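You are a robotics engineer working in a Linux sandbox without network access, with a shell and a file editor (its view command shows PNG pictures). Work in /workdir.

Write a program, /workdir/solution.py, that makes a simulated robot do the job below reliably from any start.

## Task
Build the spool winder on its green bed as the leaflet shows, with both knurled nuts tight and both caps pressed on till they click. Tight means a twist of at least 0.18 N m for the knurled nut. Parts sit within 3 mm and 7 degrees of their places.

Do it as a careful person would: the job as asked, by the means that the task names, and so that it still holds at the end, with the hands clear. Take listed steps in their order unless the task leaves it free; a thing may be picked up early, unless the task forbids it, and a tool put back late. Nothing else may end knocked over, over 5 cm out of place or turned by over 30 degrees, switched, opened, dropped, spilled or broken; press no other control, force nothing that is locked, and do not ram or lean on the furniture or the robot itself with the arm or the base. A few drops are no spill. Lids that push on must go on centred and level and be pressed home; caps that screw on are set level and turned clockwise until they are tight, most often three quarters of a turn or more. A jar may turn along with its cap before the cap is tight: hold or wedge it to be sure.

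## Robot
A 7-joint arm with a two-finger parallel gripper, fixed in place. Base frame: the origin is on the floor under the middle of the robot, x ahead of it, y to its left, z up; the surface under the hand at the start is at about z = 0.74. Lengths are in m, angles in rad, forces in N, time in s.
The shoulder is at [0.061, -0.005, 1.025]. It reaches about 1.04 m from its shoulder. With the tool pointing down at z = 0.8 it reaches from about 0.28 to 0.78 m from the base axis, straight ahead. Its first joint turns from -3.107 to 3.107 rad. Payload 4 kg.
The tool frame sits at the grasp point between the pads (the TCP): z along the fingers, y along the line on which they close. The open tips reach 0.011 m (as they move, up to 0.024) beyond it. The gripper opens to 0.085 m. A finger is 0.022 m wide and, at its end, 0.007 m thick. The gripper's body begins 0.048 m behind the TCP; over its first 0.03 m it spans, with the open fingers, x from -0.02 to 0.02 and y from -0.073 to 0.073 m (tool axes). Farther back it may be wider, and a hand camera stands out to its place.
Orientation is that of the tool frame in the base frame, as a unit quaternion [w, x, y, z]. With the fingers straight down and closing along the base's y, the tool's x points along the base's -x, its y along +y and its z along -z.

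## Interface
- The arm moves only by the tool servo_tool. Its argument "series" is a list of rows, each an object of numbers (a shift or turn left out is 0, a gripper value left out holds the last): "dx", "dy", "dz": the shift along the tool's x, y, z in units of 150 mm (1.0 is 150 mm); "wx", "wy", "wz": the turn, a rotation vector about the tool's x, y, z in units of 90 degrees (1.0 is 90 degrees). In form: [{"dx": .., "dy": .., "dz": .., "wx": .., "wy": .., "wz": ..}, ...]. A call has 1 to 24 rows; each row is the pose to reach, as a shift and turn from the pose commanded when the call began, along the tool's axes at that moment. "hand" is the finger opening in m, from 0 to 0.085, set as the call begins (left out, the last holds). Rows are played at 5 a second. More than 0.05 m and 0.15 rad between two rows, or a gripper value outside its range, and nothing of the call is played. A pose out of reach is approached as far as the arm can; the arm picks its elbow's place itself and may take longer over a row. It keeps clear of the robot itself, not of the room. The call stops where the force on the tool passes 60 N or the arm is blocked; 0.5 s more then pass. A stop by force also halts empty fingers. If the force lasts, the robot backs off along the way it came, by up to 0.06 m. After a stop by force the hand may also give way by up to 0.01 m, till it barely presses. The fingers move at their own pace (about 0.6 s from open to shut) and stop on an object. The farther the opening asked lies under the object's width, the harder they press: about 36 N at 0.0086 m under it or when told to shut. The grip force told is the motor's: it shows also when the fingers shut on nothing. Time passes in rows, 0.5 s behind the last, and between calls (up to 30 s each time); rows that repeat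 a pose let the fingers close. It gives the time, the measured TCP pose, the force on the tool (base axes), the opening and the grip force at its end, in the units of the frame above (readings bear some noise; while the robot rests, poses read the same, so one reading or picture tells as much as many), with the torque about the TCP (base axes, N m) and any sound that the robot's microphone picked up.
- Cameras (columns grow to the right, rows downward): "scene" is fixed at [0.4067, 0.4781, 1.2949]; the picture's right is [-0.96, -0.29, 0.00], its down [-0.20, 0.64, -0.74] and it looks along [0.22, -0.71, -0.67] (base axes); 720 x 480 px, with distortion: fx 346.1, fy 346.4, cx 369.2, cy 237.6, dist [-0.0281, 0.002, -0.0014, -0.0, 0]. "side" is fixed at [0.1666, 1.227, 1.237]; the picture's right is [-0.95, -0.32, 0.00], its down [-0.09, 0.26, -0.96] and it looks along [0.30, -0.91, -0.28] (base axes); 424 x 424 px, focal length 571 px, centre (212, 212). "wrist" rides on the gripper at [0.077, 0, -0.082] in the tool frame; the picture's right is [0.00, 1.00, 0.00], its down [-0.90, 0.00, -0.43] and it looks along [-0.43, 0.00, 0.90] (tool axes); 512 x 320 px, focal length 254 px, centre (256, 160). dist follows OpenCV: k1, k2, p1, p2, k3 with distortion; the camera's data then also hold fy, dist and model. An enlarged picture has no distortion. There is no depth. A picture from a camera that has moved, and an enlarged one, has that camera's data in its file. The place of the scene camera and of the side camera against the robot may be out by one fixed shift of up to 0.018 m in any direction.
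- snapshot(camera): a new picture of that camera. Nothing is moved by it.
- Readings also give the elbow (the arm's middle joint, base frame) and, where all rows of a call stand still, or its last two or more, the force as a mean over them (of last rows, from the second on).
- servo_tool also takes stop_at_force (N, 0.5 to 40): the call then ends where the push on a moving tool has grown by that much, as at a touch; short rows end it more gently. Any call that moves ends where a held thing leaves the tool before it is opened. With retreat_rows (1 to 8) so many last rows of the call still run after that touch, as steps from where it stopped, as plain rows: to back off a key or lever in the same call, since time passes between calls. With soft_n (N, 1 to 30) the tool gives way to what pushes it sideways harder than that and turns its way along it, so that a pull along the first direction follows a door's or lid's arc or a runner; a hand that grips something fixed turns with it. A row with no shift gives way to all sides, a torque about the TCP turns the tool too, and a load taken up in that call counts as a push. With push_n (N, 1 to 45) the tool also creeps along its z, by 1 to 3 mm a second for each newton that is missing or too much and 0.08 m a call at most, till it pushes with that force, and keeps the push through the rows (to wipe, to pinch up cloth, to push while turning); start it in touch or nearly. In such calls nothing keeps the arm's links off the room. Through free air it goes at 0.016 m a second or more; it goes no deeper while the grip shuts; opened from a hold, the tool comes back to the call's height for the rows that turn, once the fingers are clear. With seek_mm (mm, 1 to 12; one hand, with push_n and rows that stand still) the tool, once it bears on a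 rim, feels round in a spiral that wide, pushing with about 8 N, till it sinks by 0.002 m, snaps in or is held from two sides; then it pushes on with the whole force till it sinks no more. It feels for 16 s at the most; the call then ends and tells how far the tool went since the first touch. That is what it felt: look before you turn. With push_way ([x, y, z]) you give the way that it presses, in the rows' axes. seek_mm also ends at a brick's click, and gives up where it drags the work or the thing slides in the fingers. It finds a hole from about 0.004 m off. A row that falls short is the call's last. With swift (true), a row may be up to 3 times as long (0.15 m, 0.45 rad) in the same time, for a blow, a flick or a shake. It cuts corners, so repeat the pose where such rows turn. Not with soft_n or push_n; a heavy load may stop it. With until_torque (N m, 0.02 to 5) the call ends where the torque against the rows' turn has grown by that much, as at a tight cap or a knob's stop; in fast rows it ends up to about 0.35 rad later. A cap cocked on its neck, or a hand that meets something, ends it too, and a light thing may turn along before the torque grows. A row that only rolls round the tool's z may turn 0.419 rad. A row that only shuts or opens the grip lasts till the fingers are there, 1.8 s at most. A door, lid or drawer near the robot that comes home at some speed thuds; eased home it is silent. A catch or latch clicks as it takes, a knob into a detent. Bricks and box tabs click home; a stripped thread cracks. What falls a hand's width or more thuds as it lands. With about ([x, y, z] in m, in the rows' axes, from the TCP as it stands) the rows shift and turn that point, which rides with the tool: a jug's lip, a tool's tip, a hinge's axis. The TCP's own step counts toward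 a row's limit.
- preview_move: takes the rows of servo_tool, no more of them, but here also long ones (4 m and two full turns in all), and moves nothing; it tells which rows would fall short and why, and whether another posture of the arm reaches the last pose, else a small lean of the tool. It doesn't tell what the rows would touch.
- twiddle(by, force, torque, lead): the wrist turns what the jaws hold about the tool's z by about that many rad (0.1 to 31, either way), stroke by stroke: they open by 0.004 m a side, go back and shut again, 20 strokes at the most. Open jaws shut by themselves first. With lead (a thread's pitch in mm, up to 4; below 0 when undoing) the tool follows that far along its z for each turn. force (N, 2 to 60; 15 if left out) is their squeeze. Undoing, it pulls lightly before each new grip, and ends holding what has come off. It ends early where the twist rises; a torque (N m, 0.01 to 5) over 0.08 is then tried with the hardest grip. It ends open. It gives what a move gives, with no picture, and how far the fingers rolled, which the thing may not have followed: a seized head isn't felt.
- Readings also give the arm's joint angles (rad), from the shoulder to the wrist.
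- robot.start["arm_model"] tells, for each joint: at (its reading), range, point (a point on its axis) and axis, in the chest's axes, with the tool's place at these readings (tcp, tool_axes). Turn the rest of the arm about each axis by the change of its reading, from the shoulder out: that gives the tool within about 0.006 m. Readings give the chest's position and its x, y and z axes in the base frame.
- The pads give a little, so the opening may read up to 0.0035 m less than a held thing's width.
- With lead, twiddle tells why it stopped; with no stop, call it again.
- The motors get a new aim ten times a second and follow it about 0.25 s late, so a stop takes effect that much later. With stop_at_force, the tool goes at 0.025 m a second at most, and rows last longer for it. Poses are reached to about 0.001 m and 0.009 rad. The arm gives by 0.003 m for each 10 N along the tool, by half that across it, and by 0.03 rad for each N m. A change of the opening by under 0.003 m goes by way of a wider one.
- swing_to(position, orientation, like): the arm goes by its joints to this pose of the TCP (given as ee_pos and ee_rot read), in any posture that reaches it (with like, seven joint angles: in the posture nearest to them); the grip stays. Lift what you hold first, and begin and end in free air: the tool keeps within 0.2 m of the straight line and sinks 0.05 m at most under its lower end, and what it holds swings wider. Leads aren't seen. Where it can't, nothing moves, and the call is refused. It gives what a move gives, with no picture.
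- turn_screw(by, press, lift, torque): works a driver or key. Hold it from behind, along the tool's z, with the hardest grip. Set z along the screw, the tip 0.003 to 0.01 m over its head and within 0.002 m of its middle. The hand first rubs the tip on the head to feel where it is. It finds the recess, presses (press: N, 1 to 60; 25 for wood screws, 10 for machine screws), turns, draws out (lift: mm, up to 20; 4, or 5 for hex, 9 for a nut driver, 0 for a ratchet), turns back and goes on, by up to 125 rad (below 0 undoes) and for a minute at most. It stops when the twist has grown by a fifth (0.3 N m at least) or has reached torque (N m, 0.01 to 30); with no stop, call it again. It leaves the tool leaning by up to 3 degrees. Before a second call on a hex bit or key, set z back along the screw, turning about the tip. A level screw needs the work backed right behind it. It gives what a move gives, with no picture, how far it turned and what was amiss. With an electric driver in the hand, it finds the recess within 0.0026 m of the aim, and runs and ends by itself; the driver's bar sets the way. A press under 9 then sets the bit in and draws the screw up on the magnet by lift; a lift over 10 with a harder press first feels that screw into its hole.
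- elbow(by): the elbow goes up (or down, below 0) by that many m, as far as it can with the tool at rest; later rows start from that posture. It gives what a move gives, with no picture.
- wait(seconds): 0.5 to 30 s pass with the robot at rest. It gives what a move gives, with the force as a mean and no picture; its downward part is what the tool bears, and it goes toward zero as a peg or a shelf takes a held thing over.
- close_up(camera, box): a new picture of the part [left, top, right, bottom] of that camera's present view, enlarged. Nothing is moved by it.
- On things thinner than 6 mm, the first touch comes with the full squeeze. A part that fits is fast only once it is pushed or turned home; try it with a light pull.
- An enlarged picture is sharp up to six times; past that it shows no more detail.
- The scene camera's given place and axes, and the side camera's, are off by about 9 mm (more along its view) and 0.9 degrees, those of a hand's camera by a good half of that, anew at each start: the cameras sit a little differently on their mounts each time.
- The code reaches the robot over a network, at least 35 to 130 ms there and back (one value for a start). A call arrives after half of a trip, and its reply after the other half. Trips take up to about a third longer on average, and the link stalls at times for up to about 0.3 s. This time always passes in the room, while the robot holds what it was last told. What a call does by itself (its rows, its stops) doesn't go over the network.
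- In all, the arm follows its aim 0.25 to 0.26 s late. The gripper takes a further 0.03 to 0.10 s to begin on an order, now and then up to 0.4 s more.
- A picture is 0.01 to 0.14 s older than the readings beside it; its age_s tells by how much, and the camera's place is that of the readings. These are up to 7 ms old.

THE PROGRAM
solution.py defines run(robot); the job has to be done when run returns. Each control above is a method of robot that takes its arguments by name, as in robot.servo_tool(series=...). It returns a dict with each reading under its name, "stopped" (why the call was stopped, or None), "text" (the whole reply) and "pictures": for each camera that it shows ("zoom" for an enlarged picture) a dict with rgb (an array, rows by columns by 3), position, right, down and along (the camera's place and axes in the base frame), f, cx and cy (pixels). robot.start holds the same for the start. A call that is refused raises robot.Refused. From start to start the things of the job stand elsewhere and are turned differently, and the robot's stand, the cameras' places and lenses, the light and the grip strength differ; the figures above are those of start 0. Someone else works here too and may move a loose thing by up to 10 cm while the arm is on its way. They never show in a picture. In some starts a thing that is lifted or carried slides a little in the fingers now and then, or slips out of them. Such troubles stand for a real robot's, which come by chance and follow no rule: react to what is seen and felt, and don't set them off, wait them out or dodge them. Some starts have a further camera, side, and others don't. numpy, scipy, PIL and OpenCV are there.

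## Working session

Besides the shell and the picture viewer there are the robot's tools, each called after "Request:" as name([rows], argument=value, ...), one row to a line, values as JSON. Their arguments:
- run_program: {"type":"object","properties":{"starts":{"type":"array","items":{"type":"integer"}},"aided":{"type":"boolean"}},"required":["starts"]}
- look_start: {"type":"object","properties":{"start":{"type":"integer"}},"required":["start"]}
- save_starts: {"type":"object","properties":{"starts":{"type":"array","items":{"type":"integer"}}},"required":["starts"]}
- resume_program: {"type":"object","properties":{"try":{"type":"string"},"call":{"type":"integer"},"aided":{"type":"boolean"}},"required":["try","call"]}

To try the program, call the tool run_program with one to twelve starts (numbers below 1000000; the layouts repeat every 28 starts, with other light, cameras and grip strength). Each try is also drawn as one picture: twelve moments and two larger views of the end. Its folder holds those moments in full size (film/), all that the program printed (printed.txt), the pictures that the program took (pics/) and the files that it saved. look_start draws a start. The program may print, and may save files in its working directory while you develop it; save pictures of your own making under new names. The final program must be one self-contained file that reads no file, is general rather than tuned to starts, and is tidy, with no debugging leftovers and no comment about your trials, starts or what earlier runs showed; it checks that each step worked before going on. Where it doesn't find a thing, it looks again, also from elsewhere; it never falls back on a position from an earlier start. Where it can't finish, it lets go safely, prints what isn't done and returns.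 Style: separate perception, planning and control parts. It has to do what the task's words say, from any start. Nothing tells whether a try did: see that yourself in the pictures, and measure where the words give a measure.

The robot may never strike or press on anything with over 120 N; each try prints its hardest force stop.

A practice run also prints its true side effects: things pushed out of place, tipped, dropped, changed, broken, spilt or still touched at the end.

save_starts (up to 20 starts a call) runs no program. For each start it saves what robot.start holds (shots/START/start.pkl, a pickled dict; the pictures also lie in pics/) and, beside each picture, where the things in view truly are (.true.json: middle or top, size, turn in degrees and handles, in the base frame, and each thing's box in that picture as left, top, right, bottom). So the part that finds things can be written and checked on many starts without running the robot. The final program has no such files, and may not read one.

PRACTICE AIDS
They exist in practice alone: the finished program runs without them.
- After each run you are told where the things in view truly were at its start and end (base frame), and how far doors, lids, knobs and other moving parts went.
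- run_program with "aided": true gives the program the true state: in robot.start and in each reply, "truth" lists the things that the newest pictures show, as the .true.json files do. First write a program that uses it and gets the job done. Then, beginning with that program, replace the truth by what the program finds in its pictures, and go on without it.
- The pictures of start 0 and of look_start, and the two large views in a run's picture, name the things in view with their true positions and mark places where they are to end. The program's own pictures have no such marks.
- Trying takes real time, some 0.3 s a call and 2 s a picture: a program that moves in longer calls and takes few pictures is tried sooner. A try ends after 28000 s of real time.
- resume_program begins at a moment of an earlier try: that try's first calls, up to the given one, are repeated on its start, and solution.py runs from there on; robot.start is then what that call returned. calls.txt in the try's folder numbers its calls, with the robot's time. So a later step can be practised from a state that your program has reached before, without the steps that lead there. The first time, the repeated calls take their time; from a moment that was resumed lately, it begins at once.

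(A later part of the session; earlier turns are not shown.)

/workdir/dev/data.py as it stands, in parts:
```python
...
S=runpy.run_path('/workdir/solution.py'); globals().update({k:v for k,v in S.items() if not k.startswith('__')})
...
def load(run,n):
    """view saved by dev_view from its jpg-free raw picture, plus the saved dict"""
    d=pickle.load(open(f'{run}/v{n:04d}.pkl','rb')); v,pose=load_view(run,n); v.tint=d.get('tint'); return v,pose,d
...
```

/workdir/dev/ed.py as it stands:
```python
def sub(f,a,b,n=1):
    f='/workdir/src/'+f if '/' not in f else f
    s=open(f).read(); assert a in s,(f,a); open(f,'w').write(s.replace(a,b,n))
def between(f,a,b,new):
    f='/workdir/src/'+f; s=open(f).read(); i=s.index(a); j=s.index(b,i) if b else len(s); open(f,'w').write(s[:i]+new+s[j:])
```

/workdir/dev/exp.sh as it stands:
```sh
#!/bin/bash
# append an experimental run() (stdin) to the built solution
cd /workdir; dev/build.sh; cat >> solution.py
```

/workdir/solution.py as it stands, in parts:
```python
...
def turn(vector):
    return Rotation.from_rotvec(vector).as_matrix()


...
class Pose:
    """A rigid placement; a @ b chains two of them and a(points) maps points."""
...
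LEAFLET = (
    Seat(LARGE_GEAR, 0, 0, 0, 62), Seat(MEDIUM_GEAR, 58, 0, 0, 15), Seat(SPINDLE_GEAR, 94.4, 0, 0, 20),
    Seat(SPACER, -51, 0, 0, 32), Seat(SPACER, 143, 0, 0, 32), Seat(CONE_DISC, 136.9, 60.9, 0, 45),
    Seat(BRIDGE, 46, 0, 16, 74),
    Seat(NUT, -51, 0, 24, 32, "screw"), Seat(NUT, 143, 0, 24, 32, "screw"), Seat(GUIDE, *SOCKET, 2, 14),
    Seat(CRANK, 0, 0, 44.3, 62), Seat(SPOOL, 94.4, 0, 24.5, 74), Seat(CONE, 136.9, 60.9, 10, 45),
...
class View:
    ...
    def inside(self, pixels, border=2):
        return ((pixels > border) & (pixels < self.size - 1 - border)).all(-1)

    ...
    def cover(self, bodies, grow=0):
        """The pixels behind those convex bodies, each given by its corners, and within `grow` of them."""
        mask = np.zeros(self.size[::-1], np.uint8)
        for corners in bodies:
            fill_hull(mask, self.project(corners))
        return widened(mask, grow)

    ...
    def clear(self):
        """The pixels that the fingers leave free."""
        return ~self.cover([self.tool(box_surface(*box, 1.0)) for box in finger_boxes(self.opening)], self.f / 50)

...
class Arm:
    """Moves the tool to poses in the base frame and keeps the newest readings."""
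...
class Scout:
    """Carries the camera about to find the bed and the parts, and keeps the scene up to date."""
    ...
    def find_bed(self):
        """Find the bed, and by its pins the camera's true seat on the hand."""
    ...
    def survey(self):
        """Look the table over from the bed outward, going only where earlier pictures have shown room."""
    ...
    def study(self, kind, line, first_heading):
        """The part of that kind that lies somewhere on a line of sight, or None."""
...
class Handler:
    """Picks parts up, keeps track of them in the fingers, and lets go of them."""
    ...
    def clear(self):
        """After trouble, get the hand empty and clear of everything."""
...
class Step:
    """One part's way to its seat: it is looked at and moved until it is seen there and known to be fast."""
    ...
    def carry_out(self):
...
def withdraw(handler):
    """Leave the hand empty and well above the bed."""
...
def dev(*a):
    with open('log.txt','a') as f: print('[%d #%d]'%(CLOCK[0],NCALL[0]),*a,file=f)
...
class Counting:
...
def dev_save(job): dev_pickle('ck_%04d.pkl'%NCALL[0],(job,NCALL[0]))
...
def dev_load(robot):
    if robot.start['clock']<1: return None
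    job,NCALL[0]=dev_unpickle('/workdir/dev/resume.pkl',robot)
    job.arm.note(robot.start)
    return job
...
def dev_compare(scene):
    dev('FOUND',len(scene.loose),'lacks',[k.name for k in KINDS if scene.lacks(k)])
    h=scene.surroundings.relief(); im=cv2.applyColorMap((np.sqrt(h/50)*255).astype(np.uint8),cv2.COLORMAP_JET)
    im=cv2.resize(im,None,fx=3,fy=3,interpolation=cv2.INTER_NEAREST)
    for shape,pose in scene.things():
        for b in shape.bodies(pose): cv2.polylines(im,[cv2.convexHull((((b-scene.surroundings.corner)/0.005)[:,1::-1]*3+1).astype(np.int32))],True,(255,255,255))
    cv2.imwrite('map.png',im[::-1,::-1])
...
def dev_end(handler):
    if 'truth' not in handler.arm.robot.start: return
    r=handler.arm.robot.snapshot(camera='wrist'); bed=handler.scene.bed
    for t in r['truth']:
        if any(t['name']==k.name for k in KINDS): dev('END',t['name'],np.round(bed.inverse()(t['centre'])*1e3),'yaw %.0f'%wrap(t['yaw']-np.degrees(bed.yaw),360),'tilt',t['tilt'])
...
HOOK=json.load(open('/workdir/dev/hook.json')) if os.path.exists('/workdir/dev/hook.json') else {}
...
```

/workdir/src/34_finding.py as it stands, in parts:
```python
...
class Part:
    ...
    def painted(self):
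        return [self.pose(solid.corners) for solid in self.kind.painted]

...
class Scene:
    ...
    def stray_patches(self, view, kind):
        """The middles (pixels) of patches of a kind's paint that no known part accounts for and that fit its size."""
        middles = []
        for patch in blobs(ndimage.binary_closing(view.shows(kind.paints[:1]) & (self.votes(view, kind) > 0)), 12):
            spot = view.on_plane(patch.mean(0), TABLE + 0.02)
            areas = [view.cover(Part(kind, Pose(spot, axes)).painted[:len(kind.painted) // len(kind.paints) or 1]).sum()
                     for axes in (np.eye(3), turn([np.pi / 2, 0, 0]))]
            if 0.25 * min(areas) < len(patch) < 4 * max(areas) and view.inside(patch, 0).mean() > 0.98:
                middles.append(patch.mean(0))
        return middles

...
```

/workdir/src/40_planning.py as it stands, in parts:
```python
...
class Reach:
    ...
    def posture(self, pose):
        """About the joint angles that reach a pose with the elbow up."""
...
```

```bash
cd /workdir; python3 - <<'EOF'
exec(open('/workdir/dev/ed.py').read())
sub('34_finding.py','''            areas = [view.cover(Part(kind, Pose(spot, axes)).painted[:len(kind.painted) // len(kind.paints) or 1]).sum()
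                     for axes in (np.eye(3), turn([np.pi / 2, 0, 0]))]
            if 0.25 * min(areas) < len(patch) < 4 * max(areas) and view.inside(patch, 0).mean() > 0.98:''',
'''            areas = [view.cover(Part(kind, Pose(spot, turn([lean, 0, 0]))).painted).sum() for lean in (0, np.pi / 2)]
            if 0.2 * min(areas) < len(patch) < 3 * max(areas) and view.inside(patch, 0).mean() > 0.98:''')
EOF
cat > dev/drop_run.py <<'EOF'
def run(robot):
    import traceback
    robot = Counting(robot)
    handler = dev_load(robot)
    if handler is None:
        arm = Arm(robot); scout = Scout(arm); scout.find_bed(); scout.survey(); dev_compare(scout.scene)
        handler = Handler(arm, scout)
    Step.MOST_MOVES=HOOK.get('moves',14); fails=0
    for i,seat in list(enumerate(LEAFLET))[HOOK.get('first',len(handler.scene.built)):HOOK.get('last',15)]:
        if i in HOOK.get('skip',[]): continue
        dev_save(handler); dev('=====', seat.kind.name); t0=time.process_time()
        try:
            Step(handler, seat).carry_out()
        except Exception as e:
            dev('FAILED',seat.kind.name,traceback.format_exc()[-700:] if not isinstance(e,Trouble) else e); fails+=1
            if fails>2 or not isinstance(e,Trouble): break
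            try: handler.clear()
            except Trouble: break
        dev('cpu %.0f'%(time.process_time()-t0))
    withdraw(handler); dev_end(handler)
EOF
python3 - <<'EOF'
import json
names=["large gear","medium gear","spindle gear","spacer","cone disc","gear bridge","knurled nut","thread guide","crank handle","bare spool","silk cone","crank cap","spool cap"]
json.dump(dict(drop={n:[0.2,0.9] for n in names},moves=8),open('/workdir/dev/hook.json','w'))
EOF
dev/exp.sh < dev/drop_run.py; python3 -c "import runpy; runpy.run_path('solution.py')"
```

```text
(no output)
```

Request:
run_program(starts=[3,13], aided=true)

```text
start 3: the program ran to its end; ended at 1560 s after 786 calls; force stops 0; side effects: pressed on wallx- with the arm or base; picture: runs/022_start3/film.png
truly, at the start (base frame, m): large gear middle [0.512, 0.374, 0.767], turned -83.0 degrees; medium gear middle [0.613, 0.352, 0.748], turned -133.0 degrees; spindle gear middle [0.743, 0.292, 0.777], turned 88.0 degrees; gear bridge middle [0.74, 0.08, 0.756], turned -90.0 degrees; spacer middle [0.689, 0.093, 0.748], turned -14.0 degrees; spacer middle [0.789, -0.256, 0.748], turned 55.0 degrees; crank handle middle [0.727, 0.38, 0.76], turned 100.0 degrees; bare spool middle [0.49, 0.065, 0.76], turned 68.0 degrees; thread guide middle [0.74, -0.205, 0.774], turned -90.0 degrees; cone disc middle [0.769, -0.09, 0.745], turned -156.0 degrees; silk cone middle [0.676, -0.264, 0.777], turned -144.0 degrees; knurled nut middle [0.654, -0.161, 0.747], turned -120.0 degrees; knurled nut middle [0.49, -0.022, 0.747], turned 61.0 degrees; crank cap middle [0.476, 0.207, 0.747], turned 62.0 degrees; spool cap middle [0.798, 0.013, 0.747], turned -132.0 degrees
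truly, at the end (base frame, m): large gear middle [0.58, 0.135, 0.779], turned -90.0 degrees; medium gear middle [0.436, 0.137, 0.764], turned -75.0 degrees; spindle gear middle [0.58, 0.041, 0.789], turned 76.0 degrees; gear bridge middle [0.636, 0.083, 0.766], turned -109.0 degrees; spacer middle [0.579, -0.007, 0.76], turned -73.0 degrees; spacer middle [0.58, 0.185, 0.76], turned -158.0 degrees; crank handle middle [0.727, 0.38, 0.76], turned 100.0 degrees; bare spool middle [0.494, 0.06, 0.76], turned 66.0 degrees; thread guide middle [0.74, -0.205, 0.774], turned -90.0 degrees; cone disc middle [0.64, -0.002, 0.757], turned -151.0 degrees; silk cone middle [0.676, -0.264, 0.777], turned -144.0 degrees; knurled nut middle [0.654, -0.161, 0.747], turned -120.0 degrees; knurled nut middle [0.472, 0.076, 0.749], turned -24.0 degrees; crank cap middle [0.476, 0.207, 0.747], turned 62.0 degrees; spool cap middle [0.798, 0.013, 0.747], turned -132.0 degrees; floss card middle [0.559, 0.497, 0.763], turned -90.0 degrees
large gear: it is not in the fingers
medium gear: it is not in the fingers
spindle gear: it is not in the fingers
spacer: it is not in the fingers
cone disc: it is not in the fingers
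gear bridge: it is not in the fingers
gear bridge: there is no room to grasp it
gear bridge: there is no room to grasp it
gear bridge: there is no room to grasp it
gear bridge: there is no room to grasp it
gear bridge: there is no room to grasp it
gear bridge: there is no room to grasp it
gear bridge: there is no room to grasp it
knurled nut: it is not in the fingers
knurled nut: the arm was stopped on its way
knurled nut: the arm was stopped on its way
knurled nut: the arm was stopped on its way
knurled nut: the arm was stopped on its way
knurled nut: the arm was stopped on its way
knurled nut: the arm was stopped on its way
withdrawing: the arm was stopped on its way
withdrawing: the arm was stopped on its way
withdrawing: the arm was stopped on its way

start 13: the program ran to its end; ended at 1903 s after 904 calls; force stops 0; side effects: none; picture: runs/022_start13/film.png
truly, at the start (base frame, m): large gear middle [0.412, 0.196, 0.767], turned -152.0 degrees; medium gear middle [0.67, 0.361, 0.748], turned -137.0 degrees; spindle gear middle [0.473, 0.106, 0.777], turned 107.0 degrees; gear bridge middle [0.74, 0.08, 0.756], turned -90.0 degrees; spacer middle [0.733, -0.285, 0.748], turned -102.0 degrees; spacer middle [0.738, -0.141, 0.748], turned 84.0 degrees; crank handle middle [0.495, 0.347, 0.76], turned 14.0 degrees; bare spool middle [0.624, -0.089, 0.76], turned 141.0 degrees; thread guide middle [0.74, -0.205, 0.774], turned -90.0 degrees; cone disc middle [0.749, -0.077, 0.745], turned 122.0 degrees; silk cone middle [0.381, -0.01, 0.777], turned -20.0 degrees; knurled nut middle [0.439, -0.103, 0.747], turned -90.0 degrees; knurled nut middle [0.568, -0.115, 0.747], turned 117.0 degrees; crank cap middle [0.557, -0.228, 0.747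], turned 80.0 degrees; spool cap middle [0.467, -0.187, 0.747], turned -6.0 degrees
truly, at the end (base frame, m): large gear middle [0.58, 0.135, 0.779], turned 89.0 degrees; medium gear middle [0.481, 0.02, 0.764], turned 91.0 degrees; spindle gear middle [0.58, 0.041, 0.789], turned -107.0 degrees; gear bridge middle [0.58, 0.089, 0.772], turned -90.0 degrees; spacer middle [0.58, -0.008, 0.76], turned -130.0 degrees; spacer middle [0.738, -0.141, 0.748], turned 84.0 degrees; crank handle middle [0.495, 0.347, 0.76], turned 14.0 degrees; bare spool middle [0.624, -0.089, 0.76], turned 141.0 degrees; thread guide middle [0.74, -0.205, 0.774], turned -90.0 degrees; cone disc middle [0.641, -0.002, 0.757], turned 124.0 degrees; silk cone middle [0.381, -0.01, 0.777], turned -20.0 degrees; knurled nut middle [0.58, 0.186, 0.783], turned -109.0 degrees; knurled nut middle [0.58, -0.008, 0.783], turned -85.0 degrees; crank cap middle [0.557, -0.228, 0.747], turned 80.0 degrees; spool cap middle [0.467, -0.187, 0.747], turned -6.0 degrees; spool winder leaflet middle [0.9, 0.029, 0.873], turned -92.0 degrees
large gear: it is not in the fingers
medium gear: it is not in the fingers
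spindle gear: it is not in the fingers
spacer: the arm was stopped on its way
spacer: the arm was stopped on its way
spacer: the arm was stopped on its way
spacer: the arm was stopped on its way
spacer: the arm was stopped on its way
spacer: the arm was stopped on its way
spacer: the arm was stopped on its way
spacer: the arm was stopped on its way
spacer: the arm was stopped on its way
spacer: the arm was stopped on its way
spacer: the arm was stopped on its way
spacer: the arm was stopped on its way
spacer: the arm was stopped on its way
spacer: it is not in the fingers
cone disc: it is not in the fingers
gear bridge: it is not in the fingers
knurled nut: it is not in the fingers
thread guide: the arm was stopped on its way
thread guide: the arm was stopped on its way
thread guide: the arm was stopped on its way
thread guide: the arm was stopped on its way
thread guide: the arm was stopped on its way
thread guide: the arm was stopped on its way
thread guide: the arm was stopped on its way
thread guide: the arm was stopped on its way
```

```bash
cd /workdir; awk '/===== large/{p=1} p' runs/022_start3/log.txt | grep -v "  measure\|touch \[" | cut -c1-260 | head -120
```

```text
[115 #69] ===== large gear
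[122 #73]  grasp heading -150 tilt 0 lean 0 [ 0.    0.   11.97]
[131 #80]  gripped 0.0213 44.1 [ 0.  -0.6  0.2]
[135 #82] DROP large gear [0.54 0.28 0.83]
[139 #84] TROUBLE it is not in the fingers
[139 #85]   truth [([0.517, 0.299, 0.767], -79.0, 0)] tool [0.58 0.13 0.87]
[148 #92] id large gear 0.83 [0.52 0.3 ] ['large gear 0.81 0.96'] -> large gear err[-1 -2  0] y0 t0
[157 #96]  grasp heading -150 tilt 0 lean 0 [ 0.    0.   11.97]
[166 #103]  gripped 0.0206 43.6 [-0.5 -0.5  0. ]
[172 #106]   held large gear d [ 0.02 -0.    0.01] [-0.01  0.02 -0.02] s0.92 err[ 0 -1  0] y0 t0 0.0206
[179 #109]  lowered [ 0.59  0.75 -0.1 ] [0.  0.5 1.1]
[185 #114]   seated large gear d [-0.25 -0.68 -0.26] 0.2 s0.94 p0.87 err[-1 -1  0] y0 t0
[185 #114] cpu 6
[185 #114] ===== medium gear
[197 #118]  grasp heading -153 tilt 0 lean 0 [ 0.    0.   18.78]
[206 #125]  gripped 0.0468 43.8 [-0.4  0.8 -0.2]
[212 #127] DROP medium gear [0.59 0.12 0.83]
[215 #129] TROUBLE it is not in the fingers
[215 #130]   truth [([0.689, -0.047, 0.764], 153.0, 90)] tool [0.58 0.07 0.8 ]
[231 #140] id medium gear 0.50 [ 0.7  -0.05] ['medium gear 0.48 0.33'] -> None 
[248 #147] STUDY medium gear score 0.61 [689. -48. 764.] lean 90 err[ 0 -1  0] y1 t90
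[262 #151]  grasp heading -117 tilt 82 lean 90 [-0.07 -0.   16.26]
[272 #159]  gripped 0.047 43.0 [-0.2  0.1 -0.2]
[274 #160]  park [0.45 0.12 0.76] lean 90
[279 #162]   held medium gear d [-0.1   0.06  0.07] [-0.09 -0.1  -0.03] s0.96 err[ 0 -1  0] y8 t90 0.047
[294 #173] id medium gear 0.36 [0.45 0.12] [] -> None 
[315 #182] STUDY medium gear score 0.53 [446. 122. 764.] lean 90 err[6 1 0] y-1 t90
[335 #187]  grasp heading -164 tilt 90 lean 90 [-0.   -0.   12.28]
[344 #195]  gripped 0.0464 43.2 [-0.2 -0.2 -0.2]
[346 #196]  park [0.45 0.12 0.76] lean 90
[353 #199]   held medium gear d [-0.1   0.03  0.08] [-0.09 -0.08 -0.  ] s0.65 err[-6  2  0] y-10 t90 0.0464
[372 #211] id medium gear 0.36 [0.45 0.12] [] -> None 
[393 #220] STUDY medium gear score 0.69 [448. 115. 764.] lean 90 err[ 0 -1  0] y-1 t90
[421 #225]  grasp heading 151 tilt 90 lean 90 [-0.    0.   12.28]
[428 #230]  gripped 0.0464 43.3 [-0.6  0.  -0.6]
[430 #231]  park [0.45 0.12 0.76] lean 90
[438 #234]   held medium gear d [-0.15 -0.02  0.13] [-0.08 -0.08  0.  ] s0.83 err[ 0  0 -1] y-1 t90 0.0464
[457 #246] id medium gear 0.37 [0.44 0.12] [] -> None 
[478 #255] STUDY medium gear score 0.63 [442. 119. 764.] lean 91 err[-1 -1  0] y-1 t90
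[510 #260]  grasp heading 151 tilt 91 lean 91 [ 0.   -0.   12.28]
[517 #265]  gripped 0.0464 43.6 [0.1 0.5 0.6]
[519 #266]  park [0.45 0.12 0.76] lean 90
[521 #268]   held medium gear d [ 0.05 -0.01 -0.07] [-0.   -0.18 -0.  ] s0.99 err[-1 -1 -1] y7 t90 0.0464
[535 #279] id medium gear 0.34 [0.44 0.12] [] -> None 
[555 #287] STUDY medium gear score 0.66 [440. 118. 764.] lean 90 err[-1  0  0] y-0 t90
[574 #292]  grasp heading -165 tilt 90 lean 90 [ 0.   -0.   12.28]
[584 #300]  gripped 0.0468 43.8 [0.2 0.7 0.1]
[586 #301]  park [0.45 0.12 0.76] lean 90
[587 #303]   held medium gear d [-0.25  0.21  0.27] [-0.42 -0.06 -0.  ] s0.86 err[ 0  0 -1] y-1 t90 0.0468
[601 #314] id medium gear 0.35 [0.44 0.12] [] -> None 
[620 #322] STUDY medium gear score 0.68 [441. 119. 764.] lean 90 err[-1 -1  0] y-0 t90
[641 #326]  grasp heading -163 tilt 90 lean 90 [ 0.    0.   12.28]
[648 #331]  gripped 0.0466 43.9 [ 0.4 -1.   2.9]
[650 #332]  park [0.45 0.12 0.76] lean 90
[651 #334]   held medium gear d [-0.03 -0.    0.01] [ 0.01 -0.13  0.  ] s0.98 err[0 0 0] y-4 t90 0.0466
[667 #346] id medium gear 0.35 [0.44 0.12] [] -> None 
[687 #355] STUDY medium gear score 0.66 [441. 118. 764.] lean 90 err[-1 -1  0] y10 t90
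[706 #360]  grasp heading -165 tilt 90 lean 90 [ 0.   -0.   12.28]
[713 #365]  gripped 0.0467 43.5 [-0.8  0.9  0.6]
[714 #366]  park [0.45 0.12 0.76] lean 90
[715 #368]   held medium gear d [-0.1  -0.05  0.09] [ 0.13 -0.09  0.  ] s0.96 err[ 0 -1  0] y-3 t90 0.0467
[726 #375] FAILED medium gear the medium gear could not be fitted
[730 #378] cpu 108
[730 #378] ===== spindle gear
[738 #382]  grasp heading -165 tilt 8 lean 0 [-0.14 -0.   19.65]
[748 #389]  gripped 0.0157 43.7 [0.1 0.5 0.7]
[751 #391] DROP spindle gear [0.71 0.24 0.83]
[753 #392]    >> heard: thud [-0.4, -0.1, 0.1] 0.0276
[757 #393] TROUBLE it is not in the fingers
[757 #394]   truth [([0.711, 0.242, 0.777], 87.0, 0)] tool [0.58 0.04 0.82]
[766 #401] id medium gear 0.35 [0.44 0.12] [] -> None 
[785 #409] STUDY medium gear score 0.69 [441. 119. 764.] lean 90 err[0 0 0] y0 t90
[795 #414] id spindle gear 0.71 [0.71 0.24] ['spindle gear 0.78 0.84', 'spool cap 0.62 0.40'] -> spindle gear err[-1 -1  0] y-0 t0
[803 #418]  grasp heading -165 tilt 0 lean 0 [ 0.    0.   18.18]
[813 #426]  gripped 0.0157 43.6 [-0.1 -1.3  0.3]
[820 #429]   held spindle gear d [-0.2   0.    0.06] [0.02 0.24 0.12] s0.65 err[-1 -1 -1] y0 t0 0.0157
[824 #431]  lowered [0.53 0.61 0.09] [0.4 1.3 0.3]
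[829 #436]   seated spindle gear d [-0.1  -0.3   0.24] 0.6 s0.79 p0.68 err[ 0 -1  0] y-0 t0
[829 #436] cpu 7
[829 #436] ===== spacer
[842 #440]  grasp heading 165 tilt 16 lean 0 [-0.55  0.   21.93]
[848 #445]  gripped 0.0164 43.9 [0.  0.1 0.5]
[854 #447] DROP spacer [ 0.7  -0.06  0.83]
[859 #449] TROUBLE it is not in the fingers
[859 #450]   truth [([0.689, 0.093, 0.748], -14.0, 0), ([0.695, -0.056, 0.748], 113.0, 0)] tool [0.58 0.18 0.82]
[894 #464] STUDY spacer score -0.19 [590. 490. 749.] lean 84 err[-99 397   1] y0 t0
[903 #469] id spacer 0.67 [ 0.7  -0.06] ['spacer 0.95 0.84'] -> spacer err[-1 -1  0] y0 t0
[921 #474]  grasp heading 180 tilt 0 lean 0 [ 0.    0.   19.14]
[930 #482]  gripped 0.0166 44.2 [ 0.1 -0.3  0.1]
[939 #486]   held spacer d [-0.85  0.05  0.95] [ 0.04 -0.55 -0.  ] s0.76 err[0 0 0] y0 t0 0.0166
[943 #488]  lowered [ 0.2   0.4  -0.84] [ 0.4 -1.   3.6]
[949 #493]   seated spacer d [ 0.03 -0.01  2.11] -0.0 s0.81 p0.67 err[0 1 2] y0 t0
[949 #493] cpu 18
[949 #493] ===== spacer
[958 #497]  grasp heading 180 tilt 0 lean 0 [ 0.    0.   19.14]
[966 #504]  gripped 0.0169 43.7 [-1.2  0.1  0.2]
[972 #507]   held spacer d [-2.05  0.03  2.49] [-0.14 -1.67 -0.  ] s0.83 err[ 0 -1  0] y0 t1 0.0169
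[976 #509]  lowered [-0.56  1.17 -1.57] [-0.2  2.5  0.6]
[982 #514]   seated spacer d [-0.28 -0.4  -0.75] 0.0 s0.74 p0.71 err[-1  0 -1] y0 t0
[982 #514] cpu 3
[982 #514] ===== cone disc
[995 #518]  grasp heading 180 tilt 0 lean 0 [ 4.    0.   18.22]
[1004 #525]  gripped 0.0479 43.4 [ 0.  -0.2 -0.2]
[1008 #527] DROP cone disc [ 0.77 -0.09  0.81]
[1012 #529] TROUBLE it is not in the fingers
[1012 #530]   truth [([0.773, -0.093, 0.745], -152.0, 0)] tool [ 0.64 -0.    0.83]
[1021 #537] id cone disc 0.84 [ 0.77 -0.09] ['cone disc 0.90 0.96', 'crank handle 0.57 0.25'] -> cone disc err[ 0 -1  0] y0 t0
[1037 #541]  grasp heading 180 tilt 8 lean 0 [-0.56  0.   19.65]
[1047 #549]  gripped 0.047 43.5 [0.5 0.4 0.5]
[1053 #552]   held cone disc d [-0.32  0.06  0.81] [-0.03 -2.31 -0.  ] s0.90 err[ 0 -1  0] y0 t0 0.047
[1058 #554]  lowered [ 0.12  0.35 -1.11] [-0.2  0.7  5.3]
[1064 #559]   seated cone disc d [-0.16 -0.5   1.14] 0.0 s0.91 p0.86 err[ 0 -1  1] y0 t0
[1064 #559] cpu 19
[1064 #559] ===== gear bridge
[1072 #563]  grasp heading -90 tilt 0 lean 0 [ 0.    0.   16.07]
[1081 #570]  gripped 0.0341 43.6 [-0.1 -0.1 -0.5]
[1086 #572] DROP gear bridge [0.63 0.09 0.87]
[1089 #574] TROUBLE it is not in the fingers
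[1089 #575]   truth [([0.636, 0.083, 0.766], -109.0, 41)] tool [0.58 0.09 0.85]
[1114 #587] STUDY gear bridge score 0.46 [636.  82. 766.] lean 41 err[ 0 -1  0] y-1 t41
```

```bash
cd /workdir; awk '/===== gear bridge/{p=1} p' runs/022_start3/log.txt | grep -v "  measure\|touch \[\|truth\|no room" | cut -c1-330 | head -50; echo; grep -B6 -A3 -m1 "stopped on its way" runs/022_start13/log.txt | cut -c1-400; grep -A7 "===== thread guide" runs/022_start13/log.txt | cut -c1-400
```

```text
[1064 #559] ===== gear bridge
[1072 #563]  grasp heading -90 tilt 0 lean 0 [ 0.    0.   16.07]
[1081 #570]  gripped 0.0341 43.6 [-0.1 -0.1 -0.5]
[1086 #572] DROP gear bridge [0.63 0.09 0.87]
[1089 #574] TROUBLE it is not in the fingers
[1114 #587] STUDY gear bridge score 0.46 [636.  82. 766.] lean 41 err[ 0 -1  0] y-1 t41
[1143 #601] STUDY gear bridge score 0.37 [636.  82. 766.] lean 41 err[ 0 -1  0] y-1 t41
[1177 #616] STUDY gear bridge score 0.40 [636.  82. 766.] lean 41 err[ 0 -1  0] y-0 t41
[1207 #631] STUDY gear bridge score 0.45 [644.  90. 758.] lean 71 err[ 8  7 -8] y-0 t41
[1237 #645] STUDY gear bridge score 0.33 [650. 108. 758.] lean 68 err[14 25 -8] y-0 t41
[1264 #658] STUDY gear bridge score 0.31 [642.  99. 766.] lean 40 err[ 6 16  0] y179 t41
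[1296 #673] STUDY gear bridge score 0.44 [636.  82. 766.] lean 41 err[ 0 -1  0] y-0 t41
[1296 #674] FAILED gear bridge the gear bridge could not be fitted
[1303 #677] cpu 33
[1303 #677] ===== knurled nut
[1312 #682]  grasp heading 165 tilt 0 lean 0 [ 0.    0.   19.27]
[1321 #689]  gripped 0.0251 43.9 [-0.3  0.3  0. ]
[1330 #692] DROP knurled nut [0.56 0.14 0.83]
[1333 #694] TROUBLE it is not in the fingers
[1364 #709] STUDY gear bridge score 0.46 [638.  85. 761.] lean 53 err[ 2  2 -5] y-1 t41
[1388 #717] STUDY knurled nut score 0.60 [548. 140. 767.] lean 179 err[-1 -1 -1] y0 t180
[1429 #721]  grasp heading -10 tilt 149 lean 179 [ 2.86  0.   24.73]
[1437 #728]  gripped 0.0262 43.9 [ 0.2  0.5 -0.3]
[1442 #729]  park [0.43 0.24 0.75] lean 90
[1447 #731]   held knurled nut d [-0.07 -0.04  0.1 ] [ 0.05  0.03 -0.  ] s0.82 err[-1  0 -1] y0 t90 0.0262
[1468 #744] id knurled nut 0.39 [0.43 0.24] ['crank cap 0.68 0.79', 'thread guide 0.62 0.62', 'knurled nut 0.61 0.51'] -> crank cap err[-57  29   1] y0 t0
[1488 #752] STUDY knurled nut score 0.66 [424. 237. 752.] lean 91 err[ 0 -1  0] y0 t90
[1515 #756]  grasp heading -29 tilt 59 lean 91 [-3.45 -0.   22.18]
[1524 #763]  gripped 0.0257 43.8 [-0.3  0.   0.6]
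[1526 #764]  park [ 0.48 -0.    0.74] lean 0
[1532 #765]    >> the upper arm leant on something, up to 37 N | stopped in row 23: the arm was blocked (upper arm on something outside); the commanded pose is now the measured one [-0.9, -0.7, -0.9] 0.0257
[1532 #765] TROUBLE the arm was stopped on its way
[1534 #767]  park [ 0.48 -0.    0.74] lean 0
[1536 #768]    >> the upper arm leant on something, up to 69 N | stopped in row 4: the arm was blocked (upper arm on something outside); the commanded pose is now the measured one [0.1, 0.0, -0.1] 0.0257
[1536 #768] TROUBLE the arm was stopped on its way
[1536 #769]  park [ 0.48 -0.    0.74] lean 0
[1539 #770]    >> the upper arm leant on something, up to 85 N | stopped in row 4: the arm was blocked (upper arm on something outside); the commanded pose is now the measured one [-0.6, -1.0, -0.4] 0.0257
[1539 #770] TROUBLE the arm was stopped on its way
[1539 #771]  park [ 0.48 -0.    0.74] lean 0
[1541 #772]    >> the upper arm leant on something, up to 75 N | stopped in row 4: the arm was blocked (upper arm on something outside); the commanded pose is now the measured one [0.4, 0.5, -1.3] 0.0257
[1541 #772] TROUBLE the arm was stopped on its way
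[1541 #773]  park [ 0.48 -0.    0.74] lean 0
[1543 #774]    >> the upper arm leant on something, up to 77 N | stopped in row 3: the arm was blocked (upper arm on something outside); the commanded pose is now the measured one [-0.3, 0.2, -0.2] 0.0257
[1543 #774] TROUBLE the arm was stopped on its way
[1543 #775]  park [ 0.48 -0.    0.74] lean 0
[1545 #776]    >> the upper arm leant on something, up to 78 N | stopped in row 3: the arm was blocked (upper arm on something outside); the commanded pose is now the measured one [0.3, -0.8, -1.1] 0.0257
[1545 #776] TROUBLE the arm was stopped on its way
[1545 #777] FAILED knurled nut the knurled nut could not be fitted
[1545 #777]  park [ 0.48 -0.    0.74] lean 0
[1547 #778]    >> the upper arm leant on something, up to 77 N | stopped in row 3: the arm was blocked (upper arm on something outside); the commanded pose is now the measured one [0.4, -0.3, -0.7] 0.0257

[909 #479]    >> stopped in row 10: touch [-0.1, 1.3, 0.8] 0.0156
[909 #479]  lowered [-0.12  0.91  0.1 ] [-0.1  1.3  0.8]
[914 #484]   seated spindle gear d [ 0.02 -0.39 -0.14] 0.1 s0.80 p0.70 err[ 0  0 -1] y-0 t0
[914 #484] cpu 25
[914 #484] ===== spacer
[921 #485]    >> out of reach, approached as far as the arm can: row 12 (row 12: joint 1 at its end (1 is at the shoulder); short by 0.008 m and 0.035 rad) [0.5, 0.5, 0.5] 0.0234
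[921 #485] TROUBLE the arm was stopped on its way
[921 #486]   truth [([0.733, -0.285, 0.748], -102.0, 0), ([0.738, -0.141, 0.748], 84.0, 0)] tool [ 0.69 -0.19  0.86]
[924 #488]    >> out of reach, approached as far as the arm can: row 4 (row 4: joint 1 at its end (1 is at the shoulder); short by 0.005 m and 0.0 rad) [-0.1, 0.5, -0.2] 0.0325
[924 #489]    >> out of reach, approached as far as the arm can: row 1 (row 1: joint 1 at its end (1 is at the shoulder); short by 0.005 m and 0.0 rad) [-0.3, 0.1, -0.4] 0.0325
[1858 #861] ===== thread guide
[1861 #862]    >> out of reach, approached as far as the arm can: row 9 (row 9: joint 1 at its end (1 is at the shoulder); short by 0.005 m and 0.017 rad) [-0.6, 0.0, -0.1] 0.0336
[1861 #862] TROUBLE the arm was stopped on its way
[1861 #863]   truth [([0.74, -0.205, 0.774], -90.0, 0)] tool [ 0.7  -0.16  0.87]
[1864 #865]    >> out of reach, approached as far as the arm can: row 3 (row 3: joint 1 at its end (1 is at the shoulder); short by 0.005 m and 0.0 rad) [1.1, 0.3, -0.6] 0.043
[1865 #866]    >> out of reach, approached as far as the arm can: row 1 (row 1: joint 1 at its end (1 is at the shoulder); short by 0.004 m and 0.0 rad) [-0.1, 0.4, 0.8] 0.043
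[1865 #867]    >> out of reach, approached as far as the arm can: row 1 (row 1: joint 1 at its end (1 is at the shoulder); short by 0.009 m and 0.052 rad) [0.2, -0.3, 0.0] 0.043
[1865 #867] TROUBLE the arm was stopped on its way
```

```bash
cd /workdir; ls runs/022_start3 | grep -v "^v0\|^ck_\|^study" ; sed -n '760,766p' runs/022_start3/calls.txt | cut -c1-300; python3 - <<'EOF'
exec(open('/workdir/dev/data.py').read())
for run in ('022_start3','022_start13','018_start7','018_start26'):
  print(run)
  for f in sorted(glob.glob(f'/workdir/runs/{run}/ck_*.pkl')):
    import pickle
    class U(pickle.Unpickler):
        def persistent_load(s,k): return None if k in('ROBOT','Builder') else eval(k,globals())
    try:
        S['Builder']=Handler; Builder=Handler
        class U2(pickle.Unpickler):
            def persistent_load(s,k): return None if k=='ROBOT' else eval(k,globals())
        h,n=U2(open(f,'rb')).load(); r=h.arm.reply
        print(' ',n,np.round(r['joint angles'],2),np.round(r['elbow'],2),np.round(h.arm.reach.posture(h.arm.tool),2))
    except Exception as e: print(f,e); break
st=pickle.load(open('/workdir/shots/3/start.pkl','rb')); m=st['arm_model']
for k,v in m.items(): print(k,np.round(v,3).tolist() if not isinstance(v,str) else v)
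EOF
```

```text
calls.txt
film
film.png
log.txt
map.png
pics
printed.txt
solution.py
760 1522.0 s servo_tool
761 1523.0 s servo_tool
762 1524.7 s servo_tool
763 1524.8 s close_up
764 1526.7 s servo_tool
765 1532.7 s servo_tool
766 1532.7 s snapshot
022_start3
  69 [ 0.63  0.43 -0.51  1.6   0.59  1.07 -1.35] [0.2  0.09 1.41] [ 0.99  0.39  0.    1.6   0.    0.99 -0.99]
  114 [-0.13  0.8  -0.7   1.41  0.55  1.13 -0.33] [ 0.35 -0.04  1.32] [0.26 0.69 0.   1.42 0.   1.03 0.07]
  378 [-0.52  0.93 -1.57  1.79  0.95  1.44 -0.99] [ 0.34 -0.18  1.28] [ 0.31  0.35  0.    1.81  0.    0.98 -0.07]
  436 [-0.53  1.13 -1.39  1.48  1.12  1.44 -0.82] [ 0.38 -0.2   1.21] [ 0.09  0.67  0.    1.51  0.    0.96 -0.03]
  493 [-0.21  1.15 -1.32  1.36  1.11  1.44  0.49] [ 0.43 -0.09  1.2 ] [0.35 0.75 0.   1.37 0.   1.02 1.21]
  514 [-0.54  0.94 -1.02  1.47  0.82  1.22 -1.3 ] [ 0.34 -0.18  1.28] [-0.01  0.69  0.    1.49  0.    0.98 -0.69]
  559 [-0.54  1.01 -1.11  1.44  1.02  1.15 -0.7 ] [ 0.36 -0.19  1.25] [ 0.01  0.72  0.    1.46  0.    0.82 -0.01]
  677 [-0.05  1.03 -0.89  0.44  0.8   2.02  0.24] [ 0.42 -0.02  1.24] [0.12 0.95 0.   0.45 0.   1.94 0.41]
022_start13
  66 [ 0.55  0.94 -0.19  0.6   0.37  1.33 -0.68] [0.35 0.17 1.28] [ 0.61  0.93  0.    0.6   0.    1.32 -0.61]
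  132 [ 0.12  0.71 -0.23  1.42  0.17  1.03 -1.61] [0.33 0.03 1.35] [ 0.26  0.69  0.    1.43  0.    1.02 -1.49]
  398 [-2.56 -0.51 -2.27  1.74 -0.43  1.1   0.45] [0.23 0.13 1.39] [ 0.05  0.39  0.    1.76  0.    1.   -0.03]
  484 [-2.7  -0.76 -2.42  1.49 -0.53  1.08  0.41] [0.32 0.14 1.33] [ 0.09  0.66  0.    1.51  0.    0.96 -0.07]
  524 [-3.06 -1.2  -1.55  0.68 -1.22  1.76  2.08] [0.45 0.05 1.17] [-0.2   0.92  0.    0.72  0.    1.45  1.62]
  604 [-2.54 -1.23 -1.55  1.49 -1.24  1.61  0.27] [0.38 0.24 1.16] [-0.    0.68  0.    1.52  0.    0.94 -0.62]
  652 [-2.64 -1.23 -1.65  1.23 -1.23  1.61  0.73] [0.4  0.2  1.16] [-0.    0.81  0.    1.27  0.    1.07  0.  ]
  712 [-2.56 -0.89 -2.13  1.48 -0.9   1.28  2.14] [0.33 0.19 1.29] [0.1  0.68 0.   1.5  0.   0.95 1.46]
  818 [-2.28 -1.03 -1.87  1.32 -0.98  1.46  0.28] [0.29 0.29 1.24] [ 0.35  0.71  0.    1.35  0.    1.08 -0.41]
  861 [-2.56 -1.02 -1.78  1.46 -1.    1.44 -0.06] [0.36 0.21 1.24] [-0.01  0.64  0.    1.5   0.    1.   -0.84]
018_start7
  69 [ 0.64  0.43 -0.5   1.6   0.58  1.07 -1.34] [0.2  0.1  1.41] [ 0.99  0.39  0.    1.59  0.    0.99 -0.99]
  75 [ 0.15  0.92 -0.71  1.02  0.56  1.37  0.03] [0.39 0.04 1.28] [0.45 0.82 0.   1.02 0.   1.3  0.34]
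  102 [-0.06  0.77 -0.56  1.41  0.43  1.09 -0.48] [ 0.35 -0.02  1.33] [ 0.26  0.7   0.    1.41  0.    1.03 -0.17]
  125 [-0.32  0.89 -0.88  1.46  0.72  1.14  0.75] [ 0.36 -0.11  1.3 ] [0.15 0.7  0.   1.47 0.   0.96 1.28]
  173 [-0.39  0.8  -0.87  1.44  0.64  1.19 -0.38] [ 0.33 -0.12  1.32] [0.08 0.63 0.   1.46 0.   1.04 0.1 ]
  190 [-0.34  0.81 -1.06  1.51  0.72  1.26  0.13] [ 0.34 -0.11  1.32] [0.25 0.56 0.   1.52 0.   1.06 0.71]
  220 [-0.17  1.   -1.06  1.39  0.88  1.24  0.61] [ 0.41 -0.07  1.26] [0.35 0.74 0.   1.4  0.   0.98 1.21]
  250 [-0.48  0.86 -0.85  1.49  0.69  1.11  0.1 ] [ 0.34 -0.15  1.3 ] [-0.01  0.68  0.    1.51  0.    0.95  0.62]
  273 [-0.33  0.92 -0.68  1.24  0.57  1.17 -0.45] [ 0.37 -0.12  1.28] [ 0.    0.82  0.    1.25  0.    1.07 -0.09]
  299 [-0.3   0.92 -0.98  1.43  0.78  1.21  0.79] [ 0.37 -0.11  1.29] [0.21 0.7  0.   1.45 0.   1.   1.36]
  315 [-0.46  0.82 -0.82  1.29  0.59  1.28  0.3 ] [ 0.33 -0.14  1.32] [-0.05  0.68  0.    1.3   0.    1.16  0.7 ]
  350 [ 0.36  0.71  0.04  1.35 -0.04  1.08 -0.48] [0.32 0.09 1.34] [ 0.35  0.72  0.    1.34  0.    1.09 -0.52]
  390 [ 0.1   0.66  0.22  1.47 -0.17  1.05 -0.67] [0.32 0.02 1.36] [-0.02  0.66  0.    1.46  0.    1.04 -0.81]
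  412 [ 0.13  0.8   0.04  1.18 -0.03  1.16 -0.1 ] [0.36 0.03 1.32] [ 0.13  0.81  0.    1.17  0.    1.16 -0.14]
  438 [ 0.5   0.68  0.43  1.41 -0.3   1.11 -1.59] [0.3  0.12 1.36] [ 0.26  0.67  0.    1.39  0.    1.08 -1.83]
  459 [-0.06  0.64 -0.22  1.45  0.14  1.06  0.77] [ 0.31 -0.02  1.37] [0.08 0.63 0.   1.45 0.   1.05 0.87]
  489 [-0.    0.76  0.01  1.15 -0.01  1.24  0.12] [ 0.35 -0.01  1.33] [0.   0.76 0.   1.15 0.   1.24 0.1 ]
  537 [ 0.51  0.68  0.46  1.39 -0.31  1.14 -1.58] [0.3  0.13 1.35] [ 0.26  0.66  0.    1.37  0.    1.11 -1.83]
018_start26
  70 [ 0.68  0.31 -0.31  1.74  0.47  0.96 -1.21] [0.16 0.07 1.43] [ 0.93  0.31  0.    1.72  0.    0.93 -0.93]
  93 [-0.05  0.71 -0.37  1.46  0.28  1.03 -0.35] [ 0.33 -0.02  1.34] [ 0.18  0.68  0.    1.45  0.    1.02 -0.15]
  117 [-0.34  0.81 -0.7   1.5   0.58  1.04  0.9 ] [ 0.34 -0.1   1.32] [0.07 0.69 0.   1.52 0.   0.93 1.33]
  146 [-0.17  0.43 -0.22  1.97  0.4   0.35 -0.43] [ 0.23 -0.04  1.41] [ 0.02  0.42  0.    1.97  0.    0.33 -0.08]
  176 [ 0.44  0.68  0.18  1.29  0.02  1.22 -1.87] [0.31 0.11 1.35] [ 0.35  0.69  0.    1.28  0.    1.23 -1.92]
  210 [-0.09  0.75 -0.66  1.33  0.46  1.23  0.98] [ 0.34 -0.03  1.33] [0.27 0.66 0.   1.34 0.   1.16 1.31]
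  240 [-0.06  0.81 -0.61  1.42  0.49  1.06  0.93] [ 0.36 -0.02  1.31] [0.28 0.73 0.   1.42 0.   0.99 1.29]
  267 [-0.17  0.7  -0.1   1.49  0.08  0.96 -0.56] [ 0.32 -0.05  1.35] [-0.09  0.69  0.    1.49  0.    0.97 -0.51]
  285 [-0.33  0.44 -0.18  2.08  0.13  0.64 -0.2 ] [ 0.23 -0.06  1.41] [-0.17  0.43  0.    2.08  0.    0.64 -0.09]
  313 [-0.19  0.83 -0.2   1.24  0.16  1.09 -0.12] [ 0.36 -0.06  1.31] [-0.08  0.82  0.    1.23  0.    1.09 -0.02]
  339 [-0.26  0.75 -0.57  1.5   0.44  1.02  1.14] [ 0.33 -0.08  1.33] [0.09 0.67 0.   1.5  0.   0.96 1.48]
  373 [ 0.28  0.67  0.04  1.43 -0.04  1.03 -0.39] [0.31 0.06 1.35] [ 0.27  0.68  0.    1.41  0.    1.04 -0.43]
  409 [-0.    0.65  0.21  1.48 -0.16  1.03 -0.56] [ 0.32 -0.01  1.36] [-0.11  0.66  0.    1.46  0.    1.03 -0.7 ]
  432 [ 0.05  0.7   0.03  1.4  -0.01  0.9  -0.04] [0.33 0.01 1.34] [ 0.05  0.7   0.    1.39  0.    0.91 -0.06]
  456 [ 0.43  0.66  0.46  1.45 -0.31  1.1  -1.49] [0.3  0.11 1.36] [ 0.17  0.65  0.    1.42  0.    1.07 -1.75]
  480 [ 0.13  0.63  0.24  1.46 -0.16  1.08 -0.73] [0.31 0.03 1.36] [-0.    0.63  0.    1.44  0.    1.08 -0.87]
  505 [-0.07  0.75  0.03  1.18 -0.02  1.21  0.1 ] [ 0.35 -0.03  1.33] [-0.07  0.76  0.    1.17  0.    1.22  0.07]
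  550 [ 0.14  0.63 -0.03  1.43  0.02  1.08 -0.  ] [0.31 0.03 1.37] [ 0.18  0.64  0.    1.41  0.    1.09 -0.  ]
  553 [ 0.14  0.57 -0.04  1.32  0.02  1.24  0.  ] [0.29 0.03 1.38] [0.17 0.58 0.   1.31 0.   1.25 0.  ]
  560 [ 0.1  -0.13 -0.01  2.    0.04  0.92 -0.13] [ 0.01 -0.01  1.44] [ 0.14 -0.13  0.    2.    0.    0.92 -0.13]
  567 [ 0.1  -0.13 -0.01  2.01  0.04  0.92 -0.14] [ 0.   -0.01  1.44] [ 0.14 -0.13  0.    2.    0.    0.92 -0.14]
  575 [ 0.1  -0.13 -0.03  2.    0.06  0.92 -0.16] [ 0.01 -0.01  1.44] [ 0.16 -0.12  0.    2.    0.    0.92 -0.16]
  582 [ 0.1  -0.13 -0.02  2.    0.04  0.92 -0.14] [ 0.   -0.01  1.44] [ 0.14 -0.13  0.    2.    0.    0.92 -0.15]
at [-0.316, 0.291, -0.894, 1.708, 0.238, 1.255, 2.51]
range [[-3.054, 3.054], [-2.199, 2.199], [-3.054, 3.054], [0.035, 2.531], [-3.054, 3.054], [-2.042, 2.042], [-3.054, 3.054]]
point [[0.06, 0.0, -0.128], [0.058, -0.005, 0.0], [0.114, -0.03, 0.202], [0.168, -0.044, 0.404], [0.325, 0.079, 0.342], [0.406, 0.138, 0.309], [0.406, 0.139, 0.141]]
axis [[0.0, 0.0, 1.0], [0.311, 0.95, 0.0], [-0.273, 0.089, -0.958], [-0.515, 0.828, 0.224], [-0.768, -0.561, 0.309], [-0.59, 0.807, 0.0], [-0.001, -0.001, 1.0]]Traceback (most recent call last):
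  File "<stdin>", line 16, in <module>
    return _wrapfunc(a, 'round', decimals=decimals, out=out)
    return _wrapit(obj, method, *args, **kwds)
    result = getattr(arr, method)(*args, **kwds)
numpy._core._exceptions._UFuncOutputCastingError: Cannot cast ufunc 'multiply' output from dtype('float64') to dtype('bool') with casting rule 'same_kind'
```

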